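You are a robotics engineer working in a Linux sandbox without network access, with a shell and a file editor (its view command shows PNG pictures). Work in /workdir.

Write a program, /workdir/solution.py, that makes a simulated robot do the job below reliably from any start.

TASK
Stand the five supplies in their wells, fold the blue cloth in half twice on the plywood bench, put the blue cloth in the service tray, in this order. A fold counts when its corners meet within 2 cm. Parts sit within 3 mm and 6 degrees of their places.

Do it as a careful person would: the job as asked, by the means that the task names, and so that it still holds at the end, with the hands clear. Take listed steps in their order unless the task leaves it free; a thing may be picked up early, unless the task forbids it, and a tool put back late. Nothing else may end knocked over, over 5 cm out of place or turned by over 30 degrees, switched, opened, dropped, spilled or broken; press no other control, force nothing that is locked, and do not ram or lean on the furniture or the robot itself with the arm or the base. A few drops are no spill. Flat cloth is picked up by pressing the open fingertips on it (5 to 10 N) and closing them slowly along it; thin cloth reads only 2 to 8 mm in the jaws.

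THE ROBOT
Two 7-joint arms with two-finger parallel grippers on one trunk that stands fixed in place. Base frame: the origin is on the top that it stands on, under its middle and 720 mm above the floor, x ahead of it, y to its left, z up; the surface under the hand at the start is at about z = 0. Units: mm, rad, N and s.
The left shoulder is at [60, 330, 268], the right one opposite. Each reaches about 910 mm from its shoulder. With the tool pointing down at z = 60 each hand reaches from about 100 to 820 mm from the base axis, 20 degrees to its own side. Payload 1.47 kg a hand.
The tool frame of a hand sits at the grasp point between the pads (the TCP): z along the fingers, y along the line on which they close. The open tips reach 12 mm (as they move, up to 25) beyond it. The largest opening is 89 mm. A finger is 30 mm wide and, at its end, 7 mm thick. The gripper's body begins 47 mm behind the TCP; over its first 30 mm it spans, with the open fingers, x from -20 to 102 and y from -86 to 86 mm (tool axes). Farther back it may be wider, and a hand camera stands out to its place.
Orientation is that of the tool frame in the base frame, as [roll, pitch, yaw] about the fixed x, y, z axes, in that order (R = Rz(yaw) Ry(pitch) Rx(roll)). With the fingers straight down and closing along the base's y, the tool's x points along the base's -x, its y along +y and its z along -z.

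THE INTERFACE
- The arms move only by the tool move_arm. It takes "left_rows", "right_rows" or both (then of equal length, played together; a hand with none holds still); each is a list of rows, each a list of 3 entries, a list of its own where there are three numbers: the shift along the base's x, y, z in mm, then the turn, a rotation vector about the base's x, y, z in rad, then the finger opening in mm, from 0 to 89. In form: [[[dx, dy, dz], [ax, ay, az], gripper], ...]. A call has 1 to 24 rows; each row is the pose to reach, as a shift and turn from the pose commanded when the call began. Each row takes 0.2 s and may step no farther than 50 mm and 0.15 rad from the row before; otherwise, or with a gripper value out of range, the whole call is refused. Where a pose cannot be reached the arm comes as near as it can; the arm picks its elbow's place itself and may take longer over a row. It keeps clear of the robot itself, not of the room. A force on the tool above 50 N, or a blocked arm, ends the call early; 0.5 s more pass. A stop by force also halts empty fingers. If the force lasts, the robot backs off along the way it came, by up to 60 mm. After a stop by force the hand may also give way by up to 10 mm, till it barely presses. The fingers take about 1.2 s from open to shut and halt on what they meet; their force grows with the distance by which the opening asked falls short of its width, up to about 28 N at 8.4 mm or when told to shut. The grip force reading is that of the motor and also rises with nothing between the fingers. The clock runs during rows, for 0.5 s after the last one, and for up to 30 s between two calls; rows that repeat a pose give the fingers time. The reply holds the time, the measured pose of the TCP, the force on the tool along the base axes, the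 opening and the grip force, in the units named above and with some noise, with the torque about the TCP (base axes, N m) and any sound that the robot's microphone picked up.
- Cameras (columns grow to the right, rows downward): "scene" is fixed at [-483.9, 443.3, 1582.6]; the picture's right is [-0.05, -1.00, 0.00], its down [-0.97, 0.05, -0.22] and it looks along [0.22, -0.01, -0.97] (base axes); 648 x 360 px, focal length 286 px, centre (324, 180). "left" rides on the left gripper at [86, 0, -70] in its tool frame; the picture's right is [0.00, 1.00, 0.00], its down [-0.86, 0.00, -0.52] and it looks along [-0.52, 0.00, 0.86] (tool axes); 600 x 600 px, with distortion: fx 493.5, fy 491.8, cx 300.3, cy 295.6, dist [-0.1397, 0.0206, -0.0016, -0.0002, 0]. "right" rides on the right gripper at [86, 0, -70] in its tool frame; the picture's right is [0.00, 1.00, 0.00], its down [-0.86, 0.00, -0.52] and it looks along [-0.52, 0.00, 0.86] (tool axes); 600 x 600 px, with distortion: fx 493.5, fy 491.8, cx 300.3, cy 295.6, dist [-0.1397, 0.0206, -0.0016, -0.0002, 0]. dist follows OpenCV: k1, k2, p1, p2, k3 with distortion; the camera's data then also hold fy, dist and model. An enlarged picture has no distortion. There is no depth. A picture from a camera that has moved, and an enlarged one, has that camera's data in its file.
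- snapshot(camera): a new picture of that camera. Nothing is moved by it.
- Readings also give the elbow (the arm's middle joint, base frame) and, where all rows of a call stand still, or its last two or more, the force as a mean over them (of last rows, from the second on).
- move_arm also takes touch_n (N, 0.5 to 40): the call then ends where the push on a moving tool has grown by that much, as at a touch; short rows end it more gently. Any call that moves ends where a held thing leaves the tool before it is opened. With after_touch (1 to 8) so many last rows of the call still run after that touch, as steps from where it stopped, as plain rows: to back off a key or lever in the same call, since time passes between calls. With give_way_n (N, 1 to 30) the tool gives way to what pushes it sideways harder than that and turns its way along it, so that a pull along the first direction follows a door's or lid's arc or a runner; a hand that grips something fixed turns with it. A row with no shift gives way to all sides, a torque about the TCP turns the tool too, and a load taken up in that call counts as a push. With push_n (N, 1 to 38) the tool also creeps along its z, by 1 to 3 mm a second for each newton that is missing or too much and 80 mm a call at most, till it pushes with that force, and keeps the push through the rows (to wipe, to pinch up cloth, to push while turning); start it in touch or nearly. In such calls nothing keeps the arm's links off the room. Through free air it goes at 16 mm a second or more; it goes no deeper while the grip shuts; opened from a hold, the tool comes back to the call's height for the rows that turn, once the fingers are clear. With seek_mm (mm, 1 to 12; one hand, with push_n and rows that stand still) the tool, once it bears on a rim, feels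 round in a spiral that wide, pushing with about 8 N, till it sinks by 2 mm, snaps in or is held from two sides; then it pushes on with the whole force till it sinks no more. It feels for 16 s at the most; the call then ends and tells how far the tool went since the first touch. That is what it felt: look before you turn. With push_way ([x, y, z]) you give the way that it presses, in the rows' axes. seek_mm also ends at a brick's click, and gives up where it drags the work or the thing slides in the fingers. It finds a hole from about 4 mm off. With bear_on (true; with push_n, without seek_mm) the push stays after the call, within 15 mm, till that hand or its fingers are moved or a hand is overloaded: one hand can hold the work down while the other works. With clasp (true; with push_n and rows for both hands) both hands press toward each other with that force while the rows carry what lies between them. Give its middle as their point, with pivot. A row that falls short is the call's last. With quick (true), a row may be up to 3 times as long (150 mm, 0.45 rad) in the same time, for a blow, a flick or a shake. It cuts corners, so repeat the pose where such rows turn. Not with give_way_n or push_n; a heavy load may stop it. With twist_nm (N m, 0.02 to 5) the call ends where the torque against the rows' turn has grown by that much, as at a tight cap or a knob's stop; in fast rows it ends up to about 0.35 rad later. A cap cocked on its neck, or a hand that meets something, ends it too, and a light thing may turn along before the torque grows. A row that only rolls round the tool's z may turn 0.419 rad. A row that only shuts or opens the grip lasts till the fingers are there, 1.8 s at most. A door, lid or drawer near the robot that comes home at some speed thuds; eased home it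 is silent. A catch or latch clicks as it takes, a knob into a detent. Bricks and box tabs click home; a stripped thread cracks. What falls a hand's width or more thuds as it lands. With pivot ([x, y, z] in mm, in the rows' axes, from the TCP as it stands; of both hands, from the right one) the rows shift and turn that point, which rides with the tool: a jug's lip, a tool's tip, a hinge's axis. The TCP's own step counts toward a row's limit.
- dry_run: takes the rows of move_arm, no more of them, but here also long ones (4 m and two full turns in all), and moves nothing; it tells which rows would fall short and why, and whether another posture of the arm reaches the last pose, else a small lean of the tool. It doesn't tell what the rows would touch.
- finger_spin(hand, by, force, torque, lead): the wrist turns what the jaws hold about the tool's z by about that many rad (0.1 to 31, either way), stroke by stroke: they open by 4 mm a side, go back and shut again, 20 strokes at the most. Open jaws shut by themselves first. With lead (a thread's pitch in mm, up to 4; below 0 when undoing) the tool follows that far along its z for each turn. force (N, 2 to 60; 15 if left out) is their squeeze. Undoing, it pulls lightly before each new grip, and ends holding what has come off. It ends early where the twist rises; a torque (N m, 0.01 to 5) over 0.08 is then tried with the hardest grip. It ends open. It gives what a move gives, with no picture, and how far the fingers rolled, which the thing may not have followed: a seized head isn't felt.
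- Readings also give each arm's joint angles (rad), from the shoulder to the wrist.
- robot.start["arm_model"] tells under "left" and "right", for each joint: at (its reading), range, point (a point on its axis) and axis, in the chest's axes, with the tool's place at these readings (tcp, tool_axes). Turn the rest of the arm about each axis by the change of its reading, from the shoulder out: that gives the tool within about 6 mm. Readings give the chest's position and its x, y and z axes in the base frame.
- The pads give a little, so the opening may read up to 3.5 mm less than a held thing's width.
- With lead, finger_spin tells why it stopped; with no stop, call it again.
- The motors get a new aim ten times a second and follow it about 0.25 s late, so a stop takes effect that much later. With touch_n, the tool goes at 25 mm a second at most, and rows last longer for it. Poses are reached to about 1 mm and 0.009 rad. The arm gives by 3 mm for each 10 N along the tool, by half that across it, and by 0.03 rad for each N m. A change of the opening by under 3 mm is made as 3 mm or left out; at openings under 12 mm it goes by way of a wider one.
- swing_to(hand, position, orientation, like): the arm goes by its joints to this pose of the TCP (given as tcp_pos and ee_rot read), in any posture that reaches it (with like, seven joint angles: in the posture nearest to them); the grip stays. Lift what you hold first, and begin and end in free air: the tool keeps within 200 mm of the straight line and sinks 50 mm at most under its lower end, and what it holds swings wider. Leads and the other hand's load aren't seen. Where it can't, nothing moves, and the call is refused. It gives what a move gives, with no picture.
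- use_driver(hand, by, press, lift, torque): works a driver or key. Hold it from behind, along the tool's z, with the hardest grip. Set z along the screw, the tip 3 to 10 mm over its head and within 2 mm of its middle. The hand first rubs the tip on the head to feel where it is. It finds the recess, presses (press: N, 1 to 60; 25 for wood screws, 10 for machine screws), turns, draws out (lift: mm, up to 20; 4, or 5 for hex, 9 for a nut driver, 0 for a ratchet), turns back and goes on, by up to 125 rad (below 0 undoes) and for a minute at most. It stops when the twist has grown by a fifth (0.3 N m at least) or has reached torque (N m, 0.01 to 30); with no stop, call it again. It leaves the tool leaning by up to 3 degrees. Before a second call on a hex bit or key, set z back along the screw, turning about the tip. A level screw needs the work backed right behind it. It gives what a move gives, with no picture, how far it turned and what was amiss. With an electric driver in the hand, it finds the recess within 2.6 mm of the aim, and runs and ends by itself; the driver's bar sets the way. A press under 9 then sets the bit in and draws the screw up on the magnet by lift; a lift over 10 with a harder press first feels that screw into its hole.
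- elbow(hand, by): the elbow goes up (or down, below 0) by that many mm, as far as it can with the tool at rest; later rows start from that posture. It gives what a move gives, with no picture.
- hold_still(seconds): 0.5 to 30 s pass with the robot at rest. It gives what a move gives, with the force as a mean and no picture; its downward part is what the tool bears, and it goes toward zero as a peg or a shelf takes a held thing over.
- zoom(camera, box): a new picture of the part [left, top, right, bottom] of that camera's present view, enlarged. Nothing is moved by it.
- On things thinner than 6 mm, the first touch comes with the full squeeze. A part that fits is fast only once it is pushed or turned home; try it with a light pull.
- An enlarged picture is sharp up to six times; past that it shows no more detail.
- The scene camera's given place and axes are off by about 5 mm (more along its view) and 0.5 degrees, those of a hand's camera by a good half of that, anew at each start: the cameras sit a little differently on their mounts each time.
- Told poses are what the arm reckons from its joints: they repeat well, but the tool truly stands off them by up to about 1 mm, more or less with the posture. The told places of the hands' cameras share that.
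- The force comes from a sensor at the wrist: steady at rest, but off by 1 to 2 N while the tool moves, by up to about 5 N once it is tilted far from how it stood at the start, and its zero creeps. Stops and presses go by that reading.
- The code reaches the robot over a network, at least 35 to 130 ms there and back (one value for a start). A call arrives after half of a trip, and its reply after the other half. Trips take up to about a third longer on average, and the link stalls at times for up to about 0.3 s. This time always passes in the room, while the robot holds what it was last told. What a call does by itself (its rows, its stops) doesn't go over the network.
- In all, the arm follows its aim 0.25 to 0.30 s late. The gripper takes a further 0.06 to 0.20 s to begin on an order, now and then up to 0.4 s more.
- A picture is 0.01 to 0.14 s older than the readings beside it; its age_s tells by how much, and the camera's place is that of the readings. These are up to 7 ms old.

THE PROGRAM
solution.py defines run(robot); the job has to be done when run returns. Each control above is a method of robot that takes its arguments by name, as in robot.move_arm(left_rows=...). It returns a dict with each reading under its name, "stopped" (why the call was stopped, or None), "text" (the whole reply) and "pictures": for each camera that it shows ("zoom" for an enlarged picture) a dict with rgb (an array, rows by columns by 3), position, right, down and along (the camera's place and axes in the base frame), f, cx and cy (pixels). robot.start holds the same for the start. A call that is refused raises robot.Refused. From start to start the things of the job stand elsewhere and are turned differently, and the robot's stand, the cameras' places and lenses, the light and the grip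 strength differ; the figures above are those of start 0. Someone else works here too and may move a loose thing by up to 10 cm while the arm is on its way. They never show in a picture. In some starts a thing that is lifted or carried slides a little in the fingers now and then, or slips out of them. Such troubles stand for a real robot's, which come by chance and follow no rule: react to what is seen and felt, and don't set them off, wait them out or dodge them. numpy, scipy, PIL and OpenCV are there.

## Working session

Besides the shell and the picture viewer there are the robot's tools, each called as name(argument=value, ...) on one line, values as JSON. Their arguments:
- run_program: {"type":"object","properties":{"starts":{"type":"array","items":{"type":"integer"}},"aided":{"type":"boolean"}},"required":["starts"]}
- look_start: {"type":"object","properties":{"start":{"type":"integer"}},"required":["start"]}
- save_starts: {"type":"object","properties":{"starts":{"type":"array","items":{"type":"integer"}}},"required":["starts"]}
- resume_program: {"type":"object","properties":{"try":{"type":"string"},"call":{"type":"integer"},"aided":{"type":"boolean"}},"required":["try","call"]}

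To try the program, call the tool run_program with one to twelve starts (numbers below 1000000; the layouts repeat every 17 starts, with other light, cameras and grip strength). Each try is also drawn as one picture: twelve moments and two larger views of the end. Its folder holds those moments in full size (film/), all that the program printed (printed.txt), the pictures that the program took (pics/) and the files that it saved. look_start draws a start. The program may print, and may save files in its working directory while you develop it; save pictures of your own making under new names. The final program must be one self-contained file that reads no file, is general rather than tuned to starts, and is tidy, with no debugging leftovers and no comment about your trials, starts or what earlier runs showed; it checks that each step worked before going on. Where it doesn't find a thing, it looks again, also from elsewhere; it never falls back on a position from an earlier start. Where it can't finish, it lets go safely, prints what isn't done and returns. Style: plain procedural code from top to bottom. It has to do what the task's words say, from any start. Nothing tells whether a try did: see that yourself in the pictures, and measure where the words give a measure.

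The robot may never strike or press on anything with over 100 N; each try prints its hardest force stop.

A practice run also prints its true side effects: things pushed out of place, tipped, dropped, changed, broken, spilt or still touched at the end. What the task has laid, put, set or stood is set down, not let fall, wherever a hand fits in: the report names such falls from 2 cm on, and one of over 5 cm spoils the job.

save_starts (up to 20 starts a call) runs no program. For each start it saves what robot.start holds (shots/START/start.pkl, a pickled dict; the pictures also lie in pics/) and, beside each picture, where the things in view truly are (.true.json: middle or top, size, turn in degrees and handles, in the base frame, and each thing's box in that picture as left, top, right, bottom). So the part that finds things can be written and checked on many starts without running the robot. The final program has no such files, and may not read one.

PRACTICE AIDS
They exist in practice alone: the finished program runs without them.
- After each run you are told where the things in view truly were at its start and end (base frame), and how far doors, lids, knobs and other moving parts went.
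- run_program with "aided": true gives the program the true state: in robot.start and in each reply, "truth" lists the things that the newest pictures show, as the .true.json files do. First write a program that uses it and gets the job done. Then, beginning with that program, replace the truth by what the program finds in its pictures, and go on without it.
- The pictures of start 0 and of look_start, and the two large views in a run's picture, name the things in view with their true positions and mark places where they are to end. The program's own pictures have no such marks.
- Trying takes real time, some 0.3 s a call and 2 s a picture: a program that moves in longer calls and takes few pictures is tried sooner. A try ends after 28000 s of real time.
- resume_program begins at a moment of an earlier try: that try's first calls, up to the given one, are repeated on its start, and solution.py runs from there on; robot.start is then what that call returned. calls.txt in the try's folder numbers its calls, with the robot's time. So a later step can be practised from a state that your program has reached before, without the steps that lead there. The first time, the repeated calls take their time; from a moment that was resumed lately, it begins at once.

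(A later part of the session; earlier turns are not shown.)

```bash
cd /workdir && ls src dev && wc -l src/*.py && cat dev/exp_iron.py && cat dev/begin.py && cat /tmp/p0.py && cat dev/go.sh build.sh
```

```text
dev:
begin.py
crop.py
data.py
exp.py
exp_cloth.py
exp_common.py
exp_e1.py
exp_e10.py
exp_e11.py
exp_e12.py
exp_e2.py
exp_e3.py
exp_e4.py
exp_e5.py
exp_e6.py
exp_e7.py
exp_e8.py
exp_e9.py
exp_f1.py
exp_iron.py
exp_park.py
exp_roll.py
exp_supplies.py
exp_views.py
go.sh
grid.py
k.py
kin.py
last.sh
lib.py
mont.py
old
raw.py
seq.py
sh.sh
show.sh
t_survey.py

src:
0_debug.py
1_motion.py
2_tray.py
3_see_supplies.py
4_supplies.py
5_see_cloth.py
6_cloth.py
7_fold.py
9_main.py
   43 src/0_debug.py
  273 src/1_motion.py
  124 src/2_tray.py
  173 src/3_see_supplies.py
  297 src/4_supplies.py
  108 src/5_see_cloth.py
  164 src/6_cloth.py
  178 src/7_fold.py
   15 src/9_main.py
 1375 total


def shot(tag):
    keep_marked(tag, take_picture('right'), [[0, 0, 0]]); true_corners(tag)

def run(robot):
    begin(robot)
    S['edge'] = S['tray'][1] + 248
    S['hold']['left'] = np.array([-12, 0, 22])
    let_go(['left'], -V); park_left()
    outline = look_at_cloth(S['tray'] + [365, 55], 590, 'flat')
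    corners = corners_of(outline, -U); note('   note corners', corners.round().tolist())
    b, a = corners[:2]
    inward = unit(corners.mean(0) - a)
    view = camera_pose('right', np.array([*(a + [110, 40]), 130]), [*a, 5], np.pi)
    travel('right', view); shot('before')
    for wait, stop in ((1, 13), (12, 13), (1, 4)):
        at = lambda d, z: make_pose('right', (*(a + inward * d), z + 24.5), heading(inward) + np.pi / 2 * 0, (0, 0), 0)
        at = lambda d, z: make_pose('right', (*(a + inward * d), z + 24.5), heading(across(inward)) + np.pi, (0, 0), 0)
        travel('right', at(60, 70))
        move({'right': [at(60, 5), at(stop, 4.5)]}, step=10)
        move({'right': [shifted(pose('right'), 0.03 * k * U) for k in range(7)]}, push_n=8, push_way=[0, 0, -1], bear_on=True)
        S['reply'] = robot.hold_still(seconds=wait); log(S['reply'], ['right']); shot('pressed')
        move({'right': [shifted(pose('right'), up=60)]})
        travel('right', shifted(view, grip=60)); shot('after')


class Late(Exception): pass
def begin(robot, cap=1e9):
    S.update({'camera error': {}}, robot=robot, reply=robot.start, truth=robot.start.get('truth'), frame=Rot.from_euler('z', -45 * DEG).as_matrix(), hold={},
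             grip={h: (89. if robot.start[h + '_gripper_width'] > 85 else 0. if robot.start[h + '_gripper_width'] < 10 else robot.start[h + '_gripper_width']) for h in HANDS})
    take_picture('scene')
    top = [t for t in S['truth'] + (robot.start.get('truth') or []) if t['name'] == 'service tray' and 'top' in t]
    S['tray'] = (np.array(top[0]['top']) @ S['frame'])[:2] - [0, 34] if top else (np.array(truth('service tray')['centre']) @ S['frame'])[:2]
    S['row'] = np.array([S['tray'][0] + 2, S['tray'][1] - 122, 0])
    S['cap'] = cap
_take = take_picture
def take_picture(hand):
    if S['reply']['time'] > S.get('cap', 1e9): raise Late()
    return _take(hand)
def true_calibration(hand='right'):
    """camera error from the true boxes is not known: use the wells, as the real program does"""
    travel('left', make_pose('left', (100, 330, 330), np.pi))
    calibrate('right', [(200, 260, 450, 250), (120, 100, 280, 350), (200, 200, 280, 180), (50, 110, 280, 110)])
P = {'grips': {1: [(28, 5, 1.2), (33, 5, 1.2), (40, 5, 1.2)], 2: [(40, 5, 1.1), (45, 4, 1.4), (31, 5, 1.4)], 4: [(40, 5, 1.1), (45, 4, 1.4), (31, 5, 1.4)]},
     'release push': 4, 'extra': 4, 'peek': ((-250, 105, 10), (-215, 95, 22)), 'landing': ((55, 55, 22), (25, 34, 22), (5, 22, 20), (0, 10, 15), (0, 5, 2)), 
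     'scoop landing': ((55, 58, 20), (20, 30, 15), (-4, 12, 5), (-4, 7, 0)), 'stop': 1, 'stretch': 1., 'bias': 0, 'margins': (26, 40), 'release': 'open_out', 'sweep': 30, 'sweep open': 24}
#!/bin/bash
# go.sh 'python statements changing P'
cd /workdir; (cat /tmp/p0.py; echo "$1") > /tmp/p.py; ./build.sh /tmp/p.py dev/begin.py ${2:-dev/exp_f1.py}
#!/bin/bash
cd /workdir; cat src/0_debug.py src/[1-8]_*.py ${@:-src/9_main.py} > solution.py; python3 -c "import solution"; rm -f log.txt
```

```bash
cd /workdir && cat src/0_debug.py src/1_motion.py
```

```text
import pickle
import numpy as np
LOG = open('log.txt', 'a', buffering=1)
np.set_printoptions(precision=1, suppress=True, linewidth=200)
def note(*a): print(*a, file=LOG)
def log(r, hs, tag=''):
    for h in hs:
        p = pose(h)
        note(f"{r['time']:6.1f} {tag} {h[0]} {p[:3]} l{np.degrees(p[3:5]).round(1)} y{np.degrees(p[5]):.0f} F{S['frame'].T@r[h+'_wrist_force']} w{r[h+'_gripper_width']} T{(S['frame'].T@r[h+'_ft_torque']*1000).round()} q{np.round(r[h+'_joint angles'],1).tolist()}")
    std = ('time:', 'left_', 'right_', 'chest', 'left joints', 'right joints', 'stops so far')
    for l in r['text'].split('\n'):
        if not l.startswith(std): note('    >>', l)
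def truth(name):
    for t in S.get('truth') or []:
        if t['name'] == name and 'centre' in t: return t
def true_corners(tag=''):
    t = truth('blue cloth')
    if not t: return None
    C = np.array(t['own_corners']) @ S['frame']
    d = [round(size(C[i] - C[j])) for i, j in ((0, 1), (1, 2), (2, 3), (3, 0), (0, 2), (1, 3))]
    note('   CLOTH', tag, round(S['reply']['time']), C.round().astype(int).tolist(), d, t['lies_open'], t['top_z']); return C
def keep(tag, **what):
    S['n'] = S.get('n', 0) + 1
    file = f"K{S['n']:02d}_{tag}"
    pickle.dump(dict(what, truth=S.get('truth'), frame=S['frame'], tray=S.get('tray')), open(file + '.pkl', 'wb'))
    return file
def keep_cloth(tag, picture, top, low, outline, marks=()):
    C = true_corners(tag)
    name = keep(tag, picture=picture)
    im = np.ascontiguousarray(top[..., ::-1].astype(np.uint8))
    at = lambda p: tuple(int(x) for x in np.asarray(p)[:2] - low)
    if outline is not None: cv2.drawContours(im, [(outline - low).astype(np.int32)[:, None]], -1, (255, 255, 255), 1)
    for p in marks: cv2.circle(im, at(p), 7, (0, 255, 255), 1)
    for p in C if C is not None else []: cv2.circle(im, at(p), 4, (0, 0, 255), -1)
    cv2.imwrite(name + '.png', im[::-1])

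def true_place(name):
    t = truth(name)
    return t and (np.array(t['centre']) @ S['frame'], t['tilt'])
def keep_marked(tag, picture, points):
    im = np.ascontiguousarray(picture['rgb'][..., ::-1])
    for q in np.nan_to_num(project(picture, points)).astype(int): cv2.circle(im, tuple(map(int, q)), 4, (0, 255, 255), 1)
    cv2.imwrite(keep(tag, picture=picture) + '.jpg', im)
import cv2
import numpy as np
from scipy.optimize import least_squares
from scipy.spatial.transform import Rotation as Rot

HANDS = ('left', 'right')
DEG = np.pi / 180
DOWN = np.diag([-1., 1., -1.])
SHOULDER_Z = 268
MAST_RADIUS = 55
CAMERA_AT = np.array([86., 0., -70.])
CAMERA_TILT = 31.15 * DEG
U, V, UP = np.array([1., 0.]), np.array([0., 1.]), np.array([0., 0., 1.])

# What is known while the program runs: the robot, its last reply, the bench frame and so on.
S = {}


# ---------------------------------------------------------------- geometry
# All places are in the bench frame: u along the bench, v across it, z up.
# A pose is [u, v, z, lean toward u, lean toward v, yaw, finger opening].

def size(v):
    return float(np.linalg.norm(v))


def unit(v):
    return np.asarray(v, float) / max(size(v), 1e-9)


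def heading(v):
    return np.arctan2(v[1], v[0])


def way(angle):
    return np.array([np.cos(angle), np.sin(angle)])


def across(v):
    return np.array([-v[1], v[0]])


def turning(a, b):
    """The shortest rotation from one direction to another."""
    normal = np.cross(a, b)
    return Rot.from_rotvec(unit(normal) * np.arctan2(size(normal), np.dot(a, b))).as_matrix()


def shoulder(hand):
    return (S['frame'].T @ [60, 330 if hand == 'left' else -330, 0])[:2]


def axes(p):
    return Rot.from_rotvec([p[4], -p[3], 0]).as_matrix() @ Rot.from_euler('z', p[5]).as_matrix() @ DOWN


def lean_and_yaw(R):
    lean = unit(R[:2, 2]) * np.arccos(np.clip(-R[2, 2], -1, 1))
    turn = Rot.from_rotvec([lean[1], -lean[0], 0]).as_matrix().T @ R @ DOWN
    return lean, np.arctan2(turn[1, 0], turn[0, 0])


def make_pose(hand, at, yaw, lean=(0, 0), grip=None):
    """A pose whose yaw is unwound into the range of the wrist."""
    outward = heading(np.asarray(at)[:2] - shoulder(hand))
    return np.array([*at, *lean, outward + (yaw - outward) % (2 * np.pi), S['grip'][hand] if grip is None else grip])


def pose_with(hand, at, R, grip=None):
    lean, yaw = lean_and_yaw(R)
    return make_pose(hand, at, yaw, lean, grip)


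def pose(hand):
    """The present pose of a hand."""
    reply, frame = S['reply'], S['frame']
    at = frame.T @ reply[hand + '_tcp_pos']
    lean, yaw = lean_and_yaw(frame.T @ Rot.from_euler('xyz', reply[hand + '_ee_rot']).as_matrix())
    q = reply[hand + '_joint angles']
    wound = heading(at[:2] - shoulder(hand)) + np.pi + (q[6] + q[4] * np.cos(q[5])) * (1 if hand == 'left' else -1)
    return np.array([*at, *lean, wound + (yaw - wound + np.pi) % (2 * np.pi) - np.pi, S['grip'][hand]])


def backed_off(p, distance):
    return np.array([*(p[:3] - axes(p)[:, 2] * distance), *p[3:]])


def shifted(p, by=(0, 0), up=0, grip=None):
    return np.array([p[0] + by[0], p[1] + by[1], p[2] + up, *p[3:6], p[6] if grip is None else grip])


def raised(p, z):
    return shifted(p, up=max(0, z - p[2]))


def tip_length(opening):
    return np.interp(opening, [40, 50, 60, 70, 80, 89], [24.5, 22.6, 21, 18.5, 15.5, 12])


def tip_height(p):
    """The height of the lowest corner of the fingertips."""
    R = axes(p)
    return p[2] + R[2, 2] * tip_length(p[6]) - 15 * abs(R[2, 0]) - (p[6] / 2 + 5) * abs(R[2, 1])


def stretch_of(hand, p):
    """The distance from shoulder to wrist that a pose needs."""
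    z = axes(p)[:, 2]
    d = p[:3] - 247 * z - [*shoulder(hand), SHOULDER_Z]
    return size(d - 76 * unit(d - z * (d @ z)))


def in_reach(hand, p):
    return stretch_of(hand, p) < 623 - 14 * size(p[3:5])


def leaning(hand, at, point, yaw, toward=None, least=0, grip=None):
    """The pose that puts a point of the tool at a place, leaning no more than its reach needs."""
    toward = unit(np.asarray(at)[:2] - shoulder(hand) if toward is None else toward)
    for angle in np.arange(least, 88, 2) * DEG:
        p = make_pose(hand, at, yaw, toward * angle, grip)
        p[:3] -= axes(p) @ point
        p[2] += max(0, 2 - tip_height(p))
        if in_reach(hand, p):
            break
    return p


def camera_pose(hand, at, target, yaw, grip=89):
    """The pose that has the hand's camera at a place, looking at a target."""
    along = unit(np.subtract(target, at))
    down = np.array([*way(yaw), 0])
    down = unit(down - along * (down @ along))
    c, s = np.cos(CAMERA_TILT), np.sin(CAMERA_TILT)
    R = np.array([np.cross(down, along), down, along]).T @ [[0, 1, 0], [-c, 0, -s], [-s, 0, c]]
    return pose_with(hand, at - R @ CAMERA_AT, R, grip)


# ---------------------------------------------------------------- motion

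def opening(hand):
    return S['reply'][hand + '_gripper_width']


def rows_to(hand, poses):
    now, frame = pose(hand), S['frame']
    return [[(frame @ (p[:3] - now[:3])).tolist(),
             (frame @ Rot.from_matrix(axes(p) @ axes(now).T).as_rotvec()).tolist(),
             float(np.clip(p[6], 0, 89))] for p in poses]


def move(paths, step=45., turn=0.135, **options):
    """Moves the hands together through their lists of poses; False if a call ended early."""
    stops = {hand: [pose(hand), *path] for hand, path in paths.items()}
    rows = {hand: [] for hand in paths}
    for i in range(min(map(len, paths.values()))):
        legs = {hand: stops[hand][i + 1] - stops[hand][i] for hand in paths}
        n = int(np.ceil(max(max(1, size(d[:3]) / step, (size(d[3:5]) + abs(d[5])) / turn) for d in legs.values())))
        for hand, d in legs.items():
            rows[hand] += [stops[hand][i] + d * k / n for k in range(1, n + 1)]
    while any(rows.values()):
        batch = {hand: rows_to(hand, rows[hand][:24]) for hand in paths}
        n = min([len(r) for r in batch.values()] + [i for r in batch.values() for i, x in enumerate(r) if size(x[1]) > 2.4])
        reply = S['reply'] = S['robot'].move_arm(**{hand + '_rows': r[:n] for hand, r in batch.items()}, **options)
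        for hand in paths:
            S['grip'][hand] = rows[hand][n - 1][6]
            del rows[hand][:n]
        log(reply, paths)  #DBG
        if reply['stopped'] or 'short by' in reply['text']:
            return False
    return True


def move_fast(paths):
    return move(paths, step=120, turn=0.38, quick=True)


def rehearse(hand, poses):
    """What the robot says of a way through poses, without moving."""
    text = S['robot'].dry_run(**{hand + '_rows': rows_to(hand, poses)})['text']
    note('   dry', poses[-1][:3], np.round(poses[-1][3:6] / DEG), text[:230].replace('\n', ' '))  #DBG
    return text


def reachable(hand, poses):
    return 'short by' not in rehearse(hand, poses)


def elbow_up_joints(hand, p):
    """Rough joint angles of the plain posture, elbow up, for a pose."""
    side = 1 if hand == 'right' else -1
    wrist = p[:3] - 247 * axes(p)[:, 2] - [*shoulder(hand), SHOULDER_Z]
    outward, out = heading(wrist), size(wrist[:2]) - 60
    far = np.clip(np.hypot(out, wrist[2]), 120, 640)
    rise = np.arctan2(wrist[2], out) + np.arccos(np.clip((298**2 + far**2 - 351**2) / (2 * 298 * far), -1, 1))
    q2 = np.pi / 2 - rise - 0.18
    q4 = np.pi + 0.39 - np.arccos(np.clip((298**2 + 351**2 - far**2) / (2 * 298 * 351), -1, 1))
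    q6 = max(0.3, q4 - q2 - p[3:5] @ way(outward))
    q1 = outward + heading(S['frame'][:2, 0])
    return [float(q) for q in (side * q1, q2, 0, q4, 0, q6, side * (np.pi - p[5] + outward))]


def swing(hand, p):
    """Takes a hand through free air by its joints; False where there is no such way."""
    frame = S['frame']
    try:
        S['reply'] = S['robot'].swing_to(hand=hand, position=(frame @ p[:3]).tolist(), like=elbow_up_joints(hand, p),
                                         orientation=Rot.from_matrix(frame @ axes(p)).as_euler('xyz').tolist())
        log(S['reply'], [hand], 'swing')  #DBG
    except S['robot'].Refused as e:
        note('swing refused', p, e)  #DBG
        return False
    return not S['reply']['stopped']


def travel(hand, p):
    """Takes an empty hand through free air to a pose."""
    if swing(hand, p):
        return abs(p[6] - S['grip'][hand]) < 3 or move({hand: [p]})
    return move({hand: [p]})


# ---------------------------------------------------------------- cameras

def corrected(picture, error):
    """The picture with its camera shifted and turned a little, in its own axes."""
    R = np.array([picture['right'], picture['down'], picture['along']]).T
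    right, down, along = (R @ Rot.from_rotvec(error[3:]).as_matrix()).T
    return dict(picture, position=picture['position'] + R @ error[:3], right=right, down=down, along=along)


def in_frame(picture, frame):
    return dict(picture, **{key: frame.T @ picture[key] for key in ('position', 'right', 'down', 'along')})


def take_picture(hand):
    reply = S['robot'].snapshot(camera=hand)
    S['truth'] = reply.get('truth')  #DBG
    return corrected(in_frame(reply['pictures'][hand], S['frame']), S['camera error'].get(hand, np.zeros(6)))


def project(picture, points):
    """The pixels at which points appear; NaN for those far outside the view."""
    d = np.asarray(points, float) - picture['position']
    depth = d @ picture['along']
    depth = np.where(depth > 1, depth, np.nan)
    x, y = d @ picture['right'] / depth, d @ picture['down'] / depth
    k1, k2, p1, p2, k3 = picture.get('dist', np.zeros(5))
    r2 = x * x + y * y
    scale = np.where(r2 < 1.3, 1 + r2 * (k1 + r2 * (k2 + r2 * k3)), np.nan)
    return np.stack([picture['cx'] + picture['f'] * (x * scale + 2 * p1 * x * y + p2 * (r2 + 2 * x * x)),
                     picture['cy'] + picture.get('fy', picture['f']) * (y * scale + p1 * (r2 + 2 * y * y) + 2 * p2 * x * y)], -1)


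def sample(image, pixels):
    """An image's values at a two-dimensional array of pixels; zero outside it."""
    pixels = np.nan_to_num(pixels, nan=-9).astype(np.float32)
    return cv2.remap(image, pixels[..., 0], pixels[..., 1], cv2.INTER_LINEAR)


def colours_at(picture, points):
    return sample(picture['rgb'].astype(np.float32), project(picture, points))


def disc(diameter):
    return cv2.getStructuringElement(cv2.MORPH_ELLIPSE, (diameter, diameter))


def top_view(picture, low, high, z):
    """The picture as a map of the plane at height z, one pixel a millimetre; rows run along v."""
    u, v = np.meshgrid(np.arange(low[0], high[0]), np.arange(low[1], high[1]))
    return colours_at(picture, np.dstack([u, v, np.full(u.shape, z)]))
```

```bash
cd /workdir && cat src/5_see_cloth.py src/6_cloth.py
```

```text
# ---------------------------------------------------------------- seeing the cloth

SIDE = 336


def blueness_of(colours):
    return (colours[..., 2] - colours[..., 0]) / (colours[..., 2] + colours[..., 0] + 12)


def cloth_outline(top, low):
    """The outline of the largest blue patch in a top view, or None."""
    top = cv2.GaussianBlur(top, (0, 0), 0.8)
    red, green, blue = cv2.split(top)
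    blueness = blueness_of(top)
    core = ((blueness > 0.18) & (green > 1.1 * red) & (blue > 25)).astype(np.uint8)
    core = cv2.morphologyEx(core, cv2.MORPH_OPEN, disc(3))
    if core.sum() < 1500:
        return None
    bench = cv2.dilate(core, disc(31)) > cv2.dilate(core, disc(15))
    limit = np.median(blueness[bench])
    near = cv2.dilate(core, disc(13)) | cv2.morphologyEx(core, cv2.MORPH_CLOSE, disc(35))
    mask = near & (blueness > (limit + np.median(blueness[core > 0])) / 2 - 0.08)
    mask = cv2.morphologyEx(mask, cv2.MORPH_OPEN, disc(3))
    contours = cv2.findContours(mask, cv2.RETR_EXTERNAL, cv2.CHAIN_APPROX_NONE)[0]
    return max(contours, key=cv2.contourArea)[:, 0] + np.asarray(low, float)


def area_of(outline):
    return cv2.contourArea(outline.astype(np.float32))


def tips_of(outline, radius=30):
    """The outline's tips, sharpest first, each as (place, inward direction, share of a disc that is cloth)."""
    pixels = np.round(outline - outline.min(0) + radius + 1).astype(np.int32)
    mask = np.zeros(pixels.max(0)[::-1] + radius + 2, np.float32)
    cv2.drawContours(mask, [pixels[:, None]], -1, 1, -1)
    y, x = np.mgrid[-radius:radius + 1, -radius:radius + 1].astype(np.float32)
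    ring = (x * x + y * y <= radius * radius).astype(np.float32)
    share, dx, dy = [cv2.filter2D(mask, -1, k)[pixels[:, 1], pixels[:, 0]] for k in (ring / ring.sum(), ring * x, ring * y)]
    tips = []
    for i in np.argsort(share):
        if share[i] < 0.45 and all(size(outline[i] - tip[0]) > 30 for tip in tips):
            tips.append((outline[i], unit([dx[i], dy[i]]), share[i]))
    return tips


def fit_edge(outline, a, b):
    """The outline's straight edge near a to b, as (point, direction, share of its length that is on the line)."""
    point, along, length = (a + b) / 2, unit(b - a), size(b - a)
    for band in (14, 7, 4):
        s, off = (outline - point) @ along, (outline - point) @ across(along)
        chosen = (abs(s) < length / 2 - 6) & (abs(off) < band)
        if chosen.sum() < 20:
            return point, along, 0
        slope, offset = np.polyfit(s[chosen], off[chosen], 1)
        point, along = point + across(along) * offset, unit(along + across(along) * slope)
    return point, along, len(np.unique(np.floor(s[chosen] / 4))) * 4 / (length - 8)


def crossing(first, second):
    return first[0] + first[1] * np.linalg.solve(np.array([first[1], -second[1]]).T, second[0] - first[0])[0]


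def corners_of(outline, along):
    """The corners of a roughly rectangular outline, anticlockwise, beginning with the side that runs along a direction."""
    box = cv2.boxPoints(cv2.minAreaRect(outline.astype(np.float32))).astype(float)
    box = np.roll(box, -np.argmax([unit(box[(k + 1) % 4] - box[k]) @ along for k in range(4)]), 0)
    edges = [fit_edge(outline, box[k], box[(k + 1) % 4]) for k in range(4)]
    return np.array([crossing(edges[k - 1], edges[k]) for k in range(4)])


def side_middles(outline):
    """The middles of the left and right edges if the cloth lies spread out, else None."""
    tips = [tip[0] for tip in tips_of(outline) if tip[2] < 0.33]
    for a, b in [(a, b) for a in tips for b in tips]:
        back = across(unit(a - b)) * 200
        if abs(size(b - a) - SIDE) > 16 or unit(b - a)[0] < 0.9 or area_of(outline) < 0.8 * SIDE**2 or (outline.mean(0) - a) @ back < 0:
            continue
        front, left, right = fit_edge(outline, a, b), fit_edge(outline, a, a + back), fit_edge(outline, b, b + back)
        note('   edges', a, b, np.round([front[2], left[2], right[2]], 2).tolist())  #DBG
        if min(front[2], left[2], right[2]) > 0.8:
            return crossing(front, left) + left[1] * SIDE / 2, crossing(front, right) + right[1] * SIDE / 2
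    return None


def see_cloth(hand, camera, target, tag='look'):
    """Looks from a place at the bench right of the tray; gives the cloth's outline or None."""
    travel(hand, camera_pose(hand, np.array(camera), [*target, 0], np.pi))
    picture = take_picture(hand)
    low = np.round([S['tray'][0] + 124, -400])
    S['view'] = top_view(picture, low, (low[0] + 640, 500), 2.), low
    outline = cloth_outline(*S['view'])
    keep_cloth(tag, picture, *S['view'], outline, [t[0] for t in tips_of(outline)] if outline is not None else [])  #DBG
    return outline


def look_at_cloth(centre, height=590, tag='look'):
    return see_cloth('right', (*centre, height), centre, tag)


def front_edge():
    """Where the plywood ends toward the front in the last view."""
    top, low = S['view']
    warmth = -np.median(blueness_of(top[:, 180:430]), 1)
    v = low[1] + np.arange(3, len(warmth) - 3)
    return v[np.argmax((warmth[:-6] - warmth[6:]) * (v > S['tray'][1] + TRAY_HALF[1]) * (np.median(top[6:, 180:430, 0], 1) > 3))]


# ---------------------------------------------------------------- handling the cloth

def pinch_pose(hand, at, ridge, width, least=0):
    """Open fingertips on the bench at a place, set to raise a ridge along a direction, which the camera looks along."""
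    toward = unit(ridge) * np.sign(ridge @ (at - shoulder(hand)))
    p = leaning(hand, (*at, 0), [0, 0, tip_length(width)], heading(ridge), toward, least, width)
    return shifted(p, toward * min(13, 60 * size(p[3:5])), -tip_height(p))


def pinch(poses, push=6, still=None):
    """Presses on the cloth and closes along it; the finger on the side `still` stays where it is."""
    move({hand: [shifted(p, up=45), shifted(p, up=8)] for hand, p in poses.items()}, step=30)
    for _ in range(3):
        rows = {}
        for hand in poses:
            p, width = pose(hand), max(opening(hand), 6)
            widths = [width] * 3 + list(np.linspace(width, 6, 9)[1:]) + [0, 0]
            rows[hand] = [shifted(p, (still[hand] if still else np.zeros(2)) * (width - max(w, 6)) / 2 + 0.03 * k, 0, w) for k, w in enumerate(widths)]
        if move(rows, push_n=push):
            break
    for hand in poses:
        S['hold'][hand] = np.array([-np.clip(axes(pose(hand))[2, 0] * 40, -12, 12), 0, 22])
    move({hand: [shifted(pose(hand), up=14)] for hand in poses})
    note('   pinched', {h: opening(h) for h in poses})  #DBG


def holds_cloth(hand):
    return S['grip'][hand] == 0 and opening(hand) > 1.2


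def held_at(hand):
    p = pose(hand)
    return p[:3] + axes(p) @ S['hold'][hand]


def carrying(hand, at, z, yaw, least=0, toward=None):
    """The pose that has the pinched cloth at a place; the right wrist stays far enough out to keep its elbow off the wall."""
    inward = shoulder(hand) - at
    if hand == 'right' and size(inward) < 410:
        toward, least = inward, np.arcsin(min((410 - size(inward)) / 270, 0.7)) / DEG
    return leaning(hand, (*at, z), S['hold'][hand], yaw, toward, least)


def move_pairs(pairs, step=38):
    return move({hand: [pair[hand] for pair in pairs] for hand in HANDS}, step=step)


def let_go(hands, outward=np.zeros(2), width=32):
    """Opens while drawing off, so that neither finger drags the cloth."""
    rows = {}
    for hand in hands:
        steps = [(14, 6, 0), (22, 10, 0)] + [(width, width / 2 - 1 + by, up) for by, up in ((0, 3), (2, 15), (4, 40), (4, 110))]
        rows[hand] = [shifted(pose(hand), outward * by, up, w) for w, by, up in steps]
        rows[hand] = [shifted(p, up=max(0, 2 - tip_height(p))) for p in rows[hand]]
    for _ in range(2):
        if move(rows):
            break


def pinch_tip(hand, tip, depth=30, push=8):
    """Pinches the cloth near a tip, as nearly along its middle line as the reach allows."""
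    place, inward, _ = tip
    at, outward = place + inward * depth, unit(place - shoulder(hand))
    for share in (0, 0.2, 0.5, 1, 3):
        ridge = unit(inward + outward * np.sign(outward @ inward) * share) * (1 if hand == 'right' else -1)
        p = pinch_pose(hand, at, ridge, 36)
        if size(p[3:5]) < 42 * DEG:
            break
    travel(hand, shifted(p, up=110))
    pinch({hand: p}, push)
    if not holds_cloth(hand):
        let_go([hand])
    return holds_cloth(hand)


def park_left():
    travel('left', make_pose('left', (200, 380, 330), np.pi, (20 * DEG, 0), 36))


def drag_out():
    """Hangs the held cloth over the front edge and drags it onto the bench; gives its trailing corner, or None."""
    start, along = np.array([max(S['tray'][0] + 155, 490), S['edge'] + 45]), way(-80 * DEG)
    here, yaw = held_at('right')[:2], pose('right')[5]
    move({'right': [carrying('right', here, 200, yaw), carrying('right', (here + start) / 2, 430, yaw)]})
    if not holds_cloth('right'):
        return None
    move({'right': [carrying('right', start, z, np.pi) for z in (480, 250, 70)] + [carrying('right', start + along * 380, 60, np.pi)]})
    target, drawn = start + along * 110, 380
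    while drawn < 580:
        outline = see_cloth('left', (*(target - U * 50), 300), target, 'trail')
        if outline is not None and outline[:, 1].max() < S['edge'] - 8:
            return min(tips_of(outline), key=lambda tip: tip[0] @ along + 100 * tip[2], default=None)
        drawn += 48
        move({'right': [carrying('right', start + along * drawn, 45, np.pi)]})
    return None


def lay_out_wide(slack):
    """Lifts the cloth with both hands and lays it down by dragging it."""
    tray_u, edge, start = S['tray'][0], S['edge'], held_at('left')[:2]
    line, yaws = held_at('right')[:2] - start, np.array([pose(hand)[5] for hand in HANDS])
    span, middle = size(line) - slack, np.array([tray_u + 140, edge - 130])

    def pair(left, z, angle, yaws=(180 * DEG, np.pi)):
        return {'left': carrying('left', left, z, yaws[0], 14), 'right': carrying('right', left + way(angle) * span, z, yaws[1])}
    forward = span > 335 and S['variant']
    move_pairs([pair(start + (middle - start) * s, z, heading(line) * (1 - s) - 25 * DEG * s, yaws + (np.pi - yaws) * s)
                for s, z in ((0, 100), (0.33, 230), (0.66, 330), (1, 380))], 45)
    note('   span', round(size(line)), round(span), opening('left'), opening('right'))  #DBG
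    if forward or not (holds_cloth('left') and holds_cloth('right')):
        end, ahead, ends = np.array([max(tray_u + 190, 510), edge - 25]), way(68 * DEG), (158 * DEG, 158 * DEG)
        move_pairs([pair(end - ahead * s, z, -22 * DEG, ends) for s, z in ((350, 310), (345, 275), (220, 205), (60, 45), (0, 8))])
        return let_go(['right'], ahead)
    over, end = np.array([tray_u + min(190, 485 - span), edge + 40]), np.array([tray_u + 210, edge - 325])
    angle, end = -np.interp(span, [310, 430], [0, 25]) * DEG, end + V * np.interp(span, [310, 430], [0, 70])
    ends = np.array([215, 145]) * DEG if S['variant'] else np.array([195, 180]) * DEG
    move_pairs([pair(over, z, 0) for z in (380, 200, 55)], 45)
    move_pairs([pair(over + (end - over) * s, z, angle * s, ends) for s, z in ((0.5, 50), (0.85, 30), (1, 8))])
    let_go(['right'], -V)


def next_tip(outline):
    """The tip that is most likely a neighbour of the corner in the left hand."""
    hold = held_at('left')[:2]
    tips = [tip for tip in tips_of(outline) if size(tip[0] - hold) > 200 and size(tip[0] - shoulder('right')) < 850]
    ring = [tip for tip in tips if 262 < size(tip[0] - hold) < 340]
    return min(ring or tips, key=lambda tip: tip[2], default=None)


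def spread_cloth():
    """Spreads the cloth flat right of the tray; gives the middles of its side edges, or None."""
    centre = S['tray'] + [365, 55]
    park_left()
    outline = look_at_cloth(centre, tag='heap')
    S['edge'] = front_edge()
    note('   edge', S['edge'])  #DBG
    for attempt in range(4):
        tips = [tip for tip in tips_of(outline) if 400 < size(tip[0] - shoulder('right')) < 760]
        corner = drag_out() if pinch_tip('right', tips[0]) else None
        if corner is not None and pinch_tip('left', corner):
            for lay in range(4):
                lay_out_wide(-15 if lay == 0 else 2)
                outline = look_at_cloth(centre, tag='wide')
                tip = next_tip(outline)
                if side_middles(outline) or not holds_cloth('left') or tip is None or lay == 3:
                    break
                note('   pick', tip, round(size(tip[0] - held_at('left')[:2])))  #DBG
                for depth, push in ((38, 8), (38, 12), (44, 8), (34, 12)):
                    if holds_cloth('right'):
                        move({'right': [shifted(pose('right'), up=-10)]})
                        let_go(['right'])
                    if pinch_tip('right', tip, depth, push) and 1.6 < opening('right') < 3.6:
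                        break
                if not holds_cloth('right'):
                    break
        let_go([hand for hand in HANDS if S['grip'][hand] == 0] or ['right'], -V)
        park_left()
        outline = look_at_cloth(centre, tag='spread')
        middles = side_middles(outline)
        if middles:
            return middles
    return None
```

```bash
cd /workdir && cat src/7_fold.py dev/exp_f1.py dev/exp_cloth.py dev/exp_supplies.py
```

```text
# ---------------------------------------------------------------- folding the cloth

SCOOP_DEPTH = 40
OVERSHOOT = 7


def holding(hand, at, z, yaw, lean):
    """The pose that has the held cloth at a place; on top of a given lean it leans outward as far as its reach needs."""
    outward = unit(at - shoulder(hand))
    for angle in np.arange(70) * DEG:
        p = make_pose(hand, (*at, z), yaw, lean + outward * angle)
        p[:3] -= axes(p) @ S['hold'][hand]
        p[2] += max(0, 2 - tip_height(p))
        if in_reach(hand, p):
            break
    return p


def about_finger(p, side, width, roll=0.):
    """The pose with another opening, and rolled toward the other finger, that keeps the fingertip on one side where it is."""
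    sign = np.sign(axes(p)[:2, 1] @ side)
    tip = p[:3] + axes(p) @ [0, sign * max(p[6], 5) / 2, tip_length(p[6])]
    R = Rot.from_rotvec(axes(p)[:, 0] * -sign * roll).as_matrix() @ axes(p)
    lean, yaw = lean_and_yaw(R)
    at = tip - R @ [0, sign * max(width, 5) / 2, tip_length(width)]
    return np.array([*at, *lean, p[5] + (yaw - p[5] + np.pi) % (2 * np.pi) - np.pi, width])


def scoop_pose(hand, at, along, least, width):
    """Open fingers across an edge, leaning along it, with their lowest corners on the bench at a place."""
    for lean in np.arange(least, 46, 2) * DEG:
        p = make_pose(hand, (*at, 0), heading(-along), along * lean, width)
        p[:3] -= axes(p) @ [-np.clip(60 * lean, -13, 13), 0, tip_length(width)]
        p[2] -= tip_height(p)
        if in_reach(hand, p):
            break
    return p


def press_down(poses, push):
    """Sets the fingertips down and waits till they press."""
    move({hand: [shifted(p, up=45), shifted(p, up=7)] for hand, p in poses.items()}, step=30)
    move({hand: [shifted(pose(hand), 0.03 * k * U) for k in range(9)] for hand in poses}, push_n=push, push_way=[0, 0, -1])


def lies_bare(hand, at, inward):
    """Whether the hand's camera sees no cloth on the bench just inside a place on the former edge."""
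    s, d = np.meshgrid(np.arange(-8, 9), np.arange(9, 21))
    points = at + s[..., None] * across(inward) + d[..., None] * inward
    picture = take_picture(hand)
    share = np.mean(blueness_of(colours_at(picture, np.dstack([points, np.ones(s.shape)]))) > 0.1)
    note('   note bare', hand, round(share, 2), opening(hand)); true_corners('bare')  #DBG
    keep_marked('bare_' + hand, picture, np.dstack([points, np.ones(s.shape)])[[0, 0, -1, -1], [0, -1, -1, 0]])  #DBG
    return share < 0.5


def open_out(inward):
    """Lets go of a held edge: the outer fingers move off it, then the hands rise."""
    hands = [hand for hand in HANDS if S['grip'][hand] == 0]
    if hands:
        move({hand: [about_finger(pose(hand), inward, width) for width in (12, 20, 28, 38, 38)] for hand in hands})
    move({hand: [shifted(pose(hand), up=z) for z in (10, 45)] + [backed_off(shifted(pose(hand), up=45), 50)] for hand in HANDS})


def smooth_out(inward):
    """Undoes a pinch: presses the held edge down and draws the outer fingers outward over it."""
    tilted = {hand: about_finger(pose(hand), inward, 0, -P['bias'] * DEG) for hand in HANDS}
    move({hand: [shifted(p, 0.03 * k * U) for k in range(9)] for hand, p in tilted.items()}, push_n=P['release push'], push_way=[0, 0, -1])
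    move({hand: [about_finger(pose(hand), inward, width) for width in np.linspace(12, S['width'] + P['extra'], 8)] for hand in HANDS}, push_n=P['release push'], push_way=[0, 0, -1])
    take_picture('scene'); true_corners('smoothed')  #DBG
    move({hand: [shifted(pose(hand), up=z) for z in (10, 45)] + [backed_off(shifted(pose(hand), up=45), 50)] for hand in HANDS})


def sweep_out(inward):
    """Lets go of a held edge: the fingers open and the inner ones sweep outward just above it."""
    rows = {}
    for hand in HANDS:
        p = about_finger(pose(hand), inward, P['sweep open'])
        rows[hand] = [p, p] + [shifted(p, -inward * by, up) for by, up in ((P['sweep'], 0), (P['sweep'] + 5, 12))]
    move(rows, step=8)
    move({hand: [shifted(pose(hand), up=z) for z in (10, 45)] + [backed_off(shifted(pose(hand), up=45), 50)] for hand in HANDS})


def take_edge(a, b, layers, margins, leans, attempt):
    """Scoops up all layers of the cloth's front edge, which runs from corner a to corner b."""
    along = unit(b - a)
    inward = -across(along)
    places = {'left': a + along * margins[0], 'right': b - along * margins[1]}
    depth, outside, roll = P['grips'][layers][attempt % 3]
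    width = S['width'] = depth + outside
    S['on top'] = outside < 0
    poses = {hand: scoop_pose(hand, places[hand] + inward * (depth - width / 2), along, least, width) for hand, least in zip(HANDS, leans)}
    for hand in ('right', 'left'):
        travel(hand, backed_off(shifted(poses[hand], up=60), 60))
    press_down({hand: about_finger(p, inward, width, roll * layers * DEG) for hand, p in poses.items()}, 7)
    widths = [*np.arange(width, 12, -3.5), *[0] * 6]
    move({hand: [about_finger(pose(hand), inward, w) for w in widths] for hand in HANDS}, push_n=7, push_way=[0, 0, -1])
    basis = np.array([along, inward])
    for hand in HANDS:
        S['hold'][hand] = np.array([-np.clip(axes(pose(hand))[2, 0] * 40, -12, 12), 0, 22])
    S['edge grips'] = {hand: (basis @ (held_at(hand)[:2] - (a + b) / 2) + [side * P['stretch'], 0], poses[hand][3:5] @ along)
                       for hand, side in zip(HANDS, (-1, 1))}
    move({hand: [shifted(pose(hand), inward * by, up) for by, up in ((0, 14), (6, 30))] for hand in HANDS})
    if all([holds_cloth(hand) and lies_bare(hand, places[hand], inward) for hand in HANDS]):
        return True
    carry_edge([((a + b) / 2, 6, 0)], heading(along))
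    open_out(inward)
    return False


def carry_edge(stops, angle=0., step=40):
    """Takes the held edge through stops (place of its middle, height, degrees that the fingers point forward); False if a hand has lost it."""
    along = way(angle)
    basis = np.array([along, -across(along)])
    move({hand: [holding(hand, middle + offset @ basis, z, angle + np.pi, along * lean + across(along) * roll * DEG) for middle, z, roll in stops]
          for hand, (offset, lean) in S['edge grips'].items()}, step=step)
    return holds_cloth('left') and holds_cloth('right')


def corner_ahead(hand):
    """The corner of the cloth that lies ahead of a hand, on its side, or None."""
    side = U * (1 if hand == 'right' else -1)
    low = np.round(held_at(hand)[:2] + [-130, 24])
    picture = take_picture(hand)
    top = top_view(picture, low, low + [260, 220], 1.)
    outline = cloth_outline(top, low)
    if outline is None:
        return None
    tip = outline[np.argmax(outline @ (side + V))]
    if top[tuple(np.minimum(tip + V * 8 - low, [259, 219]).astype(int)[::-1])].max() < 1:
        return None
    front, flank = fit_edge(outline, tip, tip - side * 80), fit_edge(outline, tip, tip - V * 45)
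    corner = crossing(front, flank) if min(front[2], flank[2]) > 0.5 and abs(front[1] @ flank[1]) < 0.4 else tip
    note('   note ahead', hand, tip, corner, round(front[2], 2), round(flank[2], 2)); true_corners('ahead')  #DBG
    keep_marked('ahead_' + hand, picture, [[*tip, 1], [*corner, 1]])  #DBG
    return corner


def fold_over(middle, length):
    """Hangs the held cloth over the bench's front edge, drags it back onto the bench and lays the held edge on the far one."""
    origin = np.array([S['tray'][0] + 155 + length / 2, S['edge'] + SCOOP_DEPTH])
    if not (carry_edge([(middle - V * 70, 220, 0), (origin - V * 100, 340, 0)])
            and carry_edge([(origin + V * 32, 340, 0)])
            and carry_edge([(origin + V * v, z, 0) for v, z in ((32, 55), (-210, 55), (-290, 110))])
            and carry_edge([(origin + V * v, z, roll) for v, z, roll in P['peek']], step=30)):
        return False
    a, b = [corner_ahead(hand) for hand in HANDS]
    if a is None or b is None or abs(size(b - a) - length) > 40:
        return False
    ahead = across(unit(b - a))
    done = carry_edge([((a + b) / 2 - ahead * back, z, roll) for back, z, roll in P['landing' if S['on top'] else 'scoop landing']], heading(b - a), 14)
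    take_picture('scene'); true_corners('placed')  #DBG
    for hand in HANDS: keep_marked('placed_' + hand, take_picture(hand), [[*a, 1], [*b, 1]])  #DBG
    globals()[P['release']](-ahead)
    return done


def slide(middle, along, goal, turn):
    """Presses on the folded cloth with open fingers, set along a direction, and slides and turns it on the bench."""
    p = make_pose('right', (*middle, 14), heading(along) - 90 * DEG, (0, 0), 89)
    travel('right', shifted(p, up=90))
    press_down({'right': p}, 4)
    z = pose('right')[2]
    move({'right': [np.array([*(middle + (goal - middle) * [s * s, s]), z, 0, 0, p[5] + turn * s, 89]) for s in np.linspace(0, 1, 25)[1:]]}, push_n=4)
    move({'right': [shifted(pose('right'), up=60)]})


def lay_in_tray(middle):
    """Lifts the held square and lays it into the compartment, its fold first."""
    goal = compartment() + V * 84
    if not carry_edge([(middle - V * 30, 120, 0), (middle - V * 50, 185, 0), (goal - V * 140, 185, 0)]):
        return False
    done = carry_edge([(goal - V * back, z, 0) for back, z in ((135, 145), (100, 118), (20, 40), (0, FLOOR_Z + 9))], step=25)
    take_picture('scene'); true_corners('laid')  #DBG
    open_out(-V)
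    return done


def front_corners(centre, height, tag):
    park_left()
    corners = corners_of(look_at_cloth(centre, height, tag), -U)
    note('   note corners', corners.round().tolist())
    return corners


def fold_all(corners):
    for attempt in range(3):
        b, a = corners[:2]
        if take_edge(a, b, 1, P['margins'], (8, 0), attempt): break
        corners = front_corners(S['tray'] + [365, 55], 590, 'flat')
    else: return
    if not fold_over((a + b) / 2, SIDE): return
    corners = front_corners(np.array([S['tray'][0] + 323, S['edge'] - 150]), 420, 'strip')
    if P.get('stop') == 1: return
    along = unit(corners[0] - corners[1]); goal = np.array([S['tray'][0] + 240, S['edge'] - 225])
    slide(corners.mean(0), along, goal, -90 * DEG - heading(along))
    for attempt in range(3):
        b, a = front_corners(goal + V * 40, 420, 'turned')[:2]
        if take_edge(a, b, 2, (12, 38), (32, -12), attempt): break
    else: return
    if not fold_over((a + b) / 2, SIDE / 2): return
    for attempt in range(3):
        b, a = front_corners(np.array([S['tray'][0] + 240, S['edge'] - 150]), 330, 'square')[:2]
        if take_edge(a, b, 4, (12, 38), (32, -12), attempt): break
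    else: return
    lay_in_tray((a + b) / 2)
    park_left()
    travel('right', camera_pose('right', np.array([*(compartment() + [110, 80]), 340]), [*compartment(), 0], np.pi))
    keep_marked('tray', take_picture('right'), [[0, 0, 0]]); true_corners('tray')


def run(robot):
    begin(robot)
    S['edge'] = S['tray'][1] + 248
    fold_all(front_corners(S['tray'] + [365, 55], 590, 'flat'))


def run(robot):
    begin(robot, 190)
    S['variant'] = int(truth('blue cloth')['centre'][0]) % 3 > 0; print('variant', S['variant'])
    try:
        true_calibration()
        middles = spread_cloth()
        print('flat' if middles else 'not flat', round(S['reply']['time']))
        if middles:
            S['cap'] = 1e9
            outline = fold_once(*middles)
            outline = fold_again(corners_of(outline, way(-65 * DEG)))
            put_in_tray(corners_of(outline, way(-50 * DEG)))
    except Late:
        print('late')


def run(robot):
    S.update({'robot': robot, 'reply': robot.start, 'frame': np.eye(3), 'hold': {}, 'camera error': {}, 'grip': dict.fromkeys(HANDS, 89.)})
    overview = find_tray()
    travel('left', make_pose('left', (100, 330, 330), np.pi))
    calibrate('right', [(200, 260, 450, 250), (120, 100, 280, 350), (200, 200, 280, 180), (50, 110, 280, 110)])
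    travel('right', make_pose('right', (720, -230, 330), np.pi))
    calibrate('left', [(0, 60, 250, 100), (0, 106, 240, 270), (0, 180, 200, 270)], [overview])
    print('left', stand_supplies(), round(S['reply']['time']), S['tries'].values())
```

resume_program(try="038_start5", call=61, aided=true)

```text
start 5: the program ran to its end; ended at 202 s after 38 calls; force stops 0; side effects: none; picture: runs/070_start5/film.png
truly, at the start (base frame, mm): contact spray can middle [87.0, -57.0, 19.0], turned 140.0 degrees; flux bottle middle [132.0, 176.0, 47.0], turned 153.0 degrees; paste jar middle [249.0, 142.0, 36.0], turned -78.0 degrees; blue cloth middle [589.0, -484.0, 22.0], its own corners [[658.0, -576.0, 10.0], [662.0, -492.0, 1.0], [576.0, -359.0, 2.0], [535.0, -576.0, 1.0]], 23% lying open; plywood bench top [99.0, -184.0, 0.0], turned 135.0 degrees; service tray top [335.0, -117.0, 4.0], turned 135.0 degrees; service tray middle [311.0, -141.0, 15.0], turned 135.0 degrees; supplies mat middle [183.0, 85.0, 6.0], turned 141.0 degrees
truly, at the end (base frame, mm): contact spray can middle [87.0, -57.0, 19.0], turned 140.0 degrees; flux bottle middle [132.0, 176.0, 47.0], turned 153.0 degrees; solder tube middle [138.0, 104.0, 47.0], turned 10.0 degrees; glue tube middle [192.0, 38.0, 42.0], turned -47.0 degrees; paste jar middle [249.0, 142.0, 36.0], turned -78.0 degrees; blue cloth middle [607.0, -353.0, 3.0], its own corners [[838.0, -367.0, 6.0], [608.0, -134.0, 23.0], [371.0, -356.0, 1.0], [644.0, -530.0, 3.0]], 87% lying open; plywood bench top [99.0, -184.0, 0.0], turned 135.0 degrees; service tray top [335.0, -117.0, 4.0], turned 135.0 degrees; service tray middle [311.0, -141.0, 15.0], turned 135.0 degrees; supplies mat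 middle [183.0, 85.0, 6.0], turned 141.0 degrees
```

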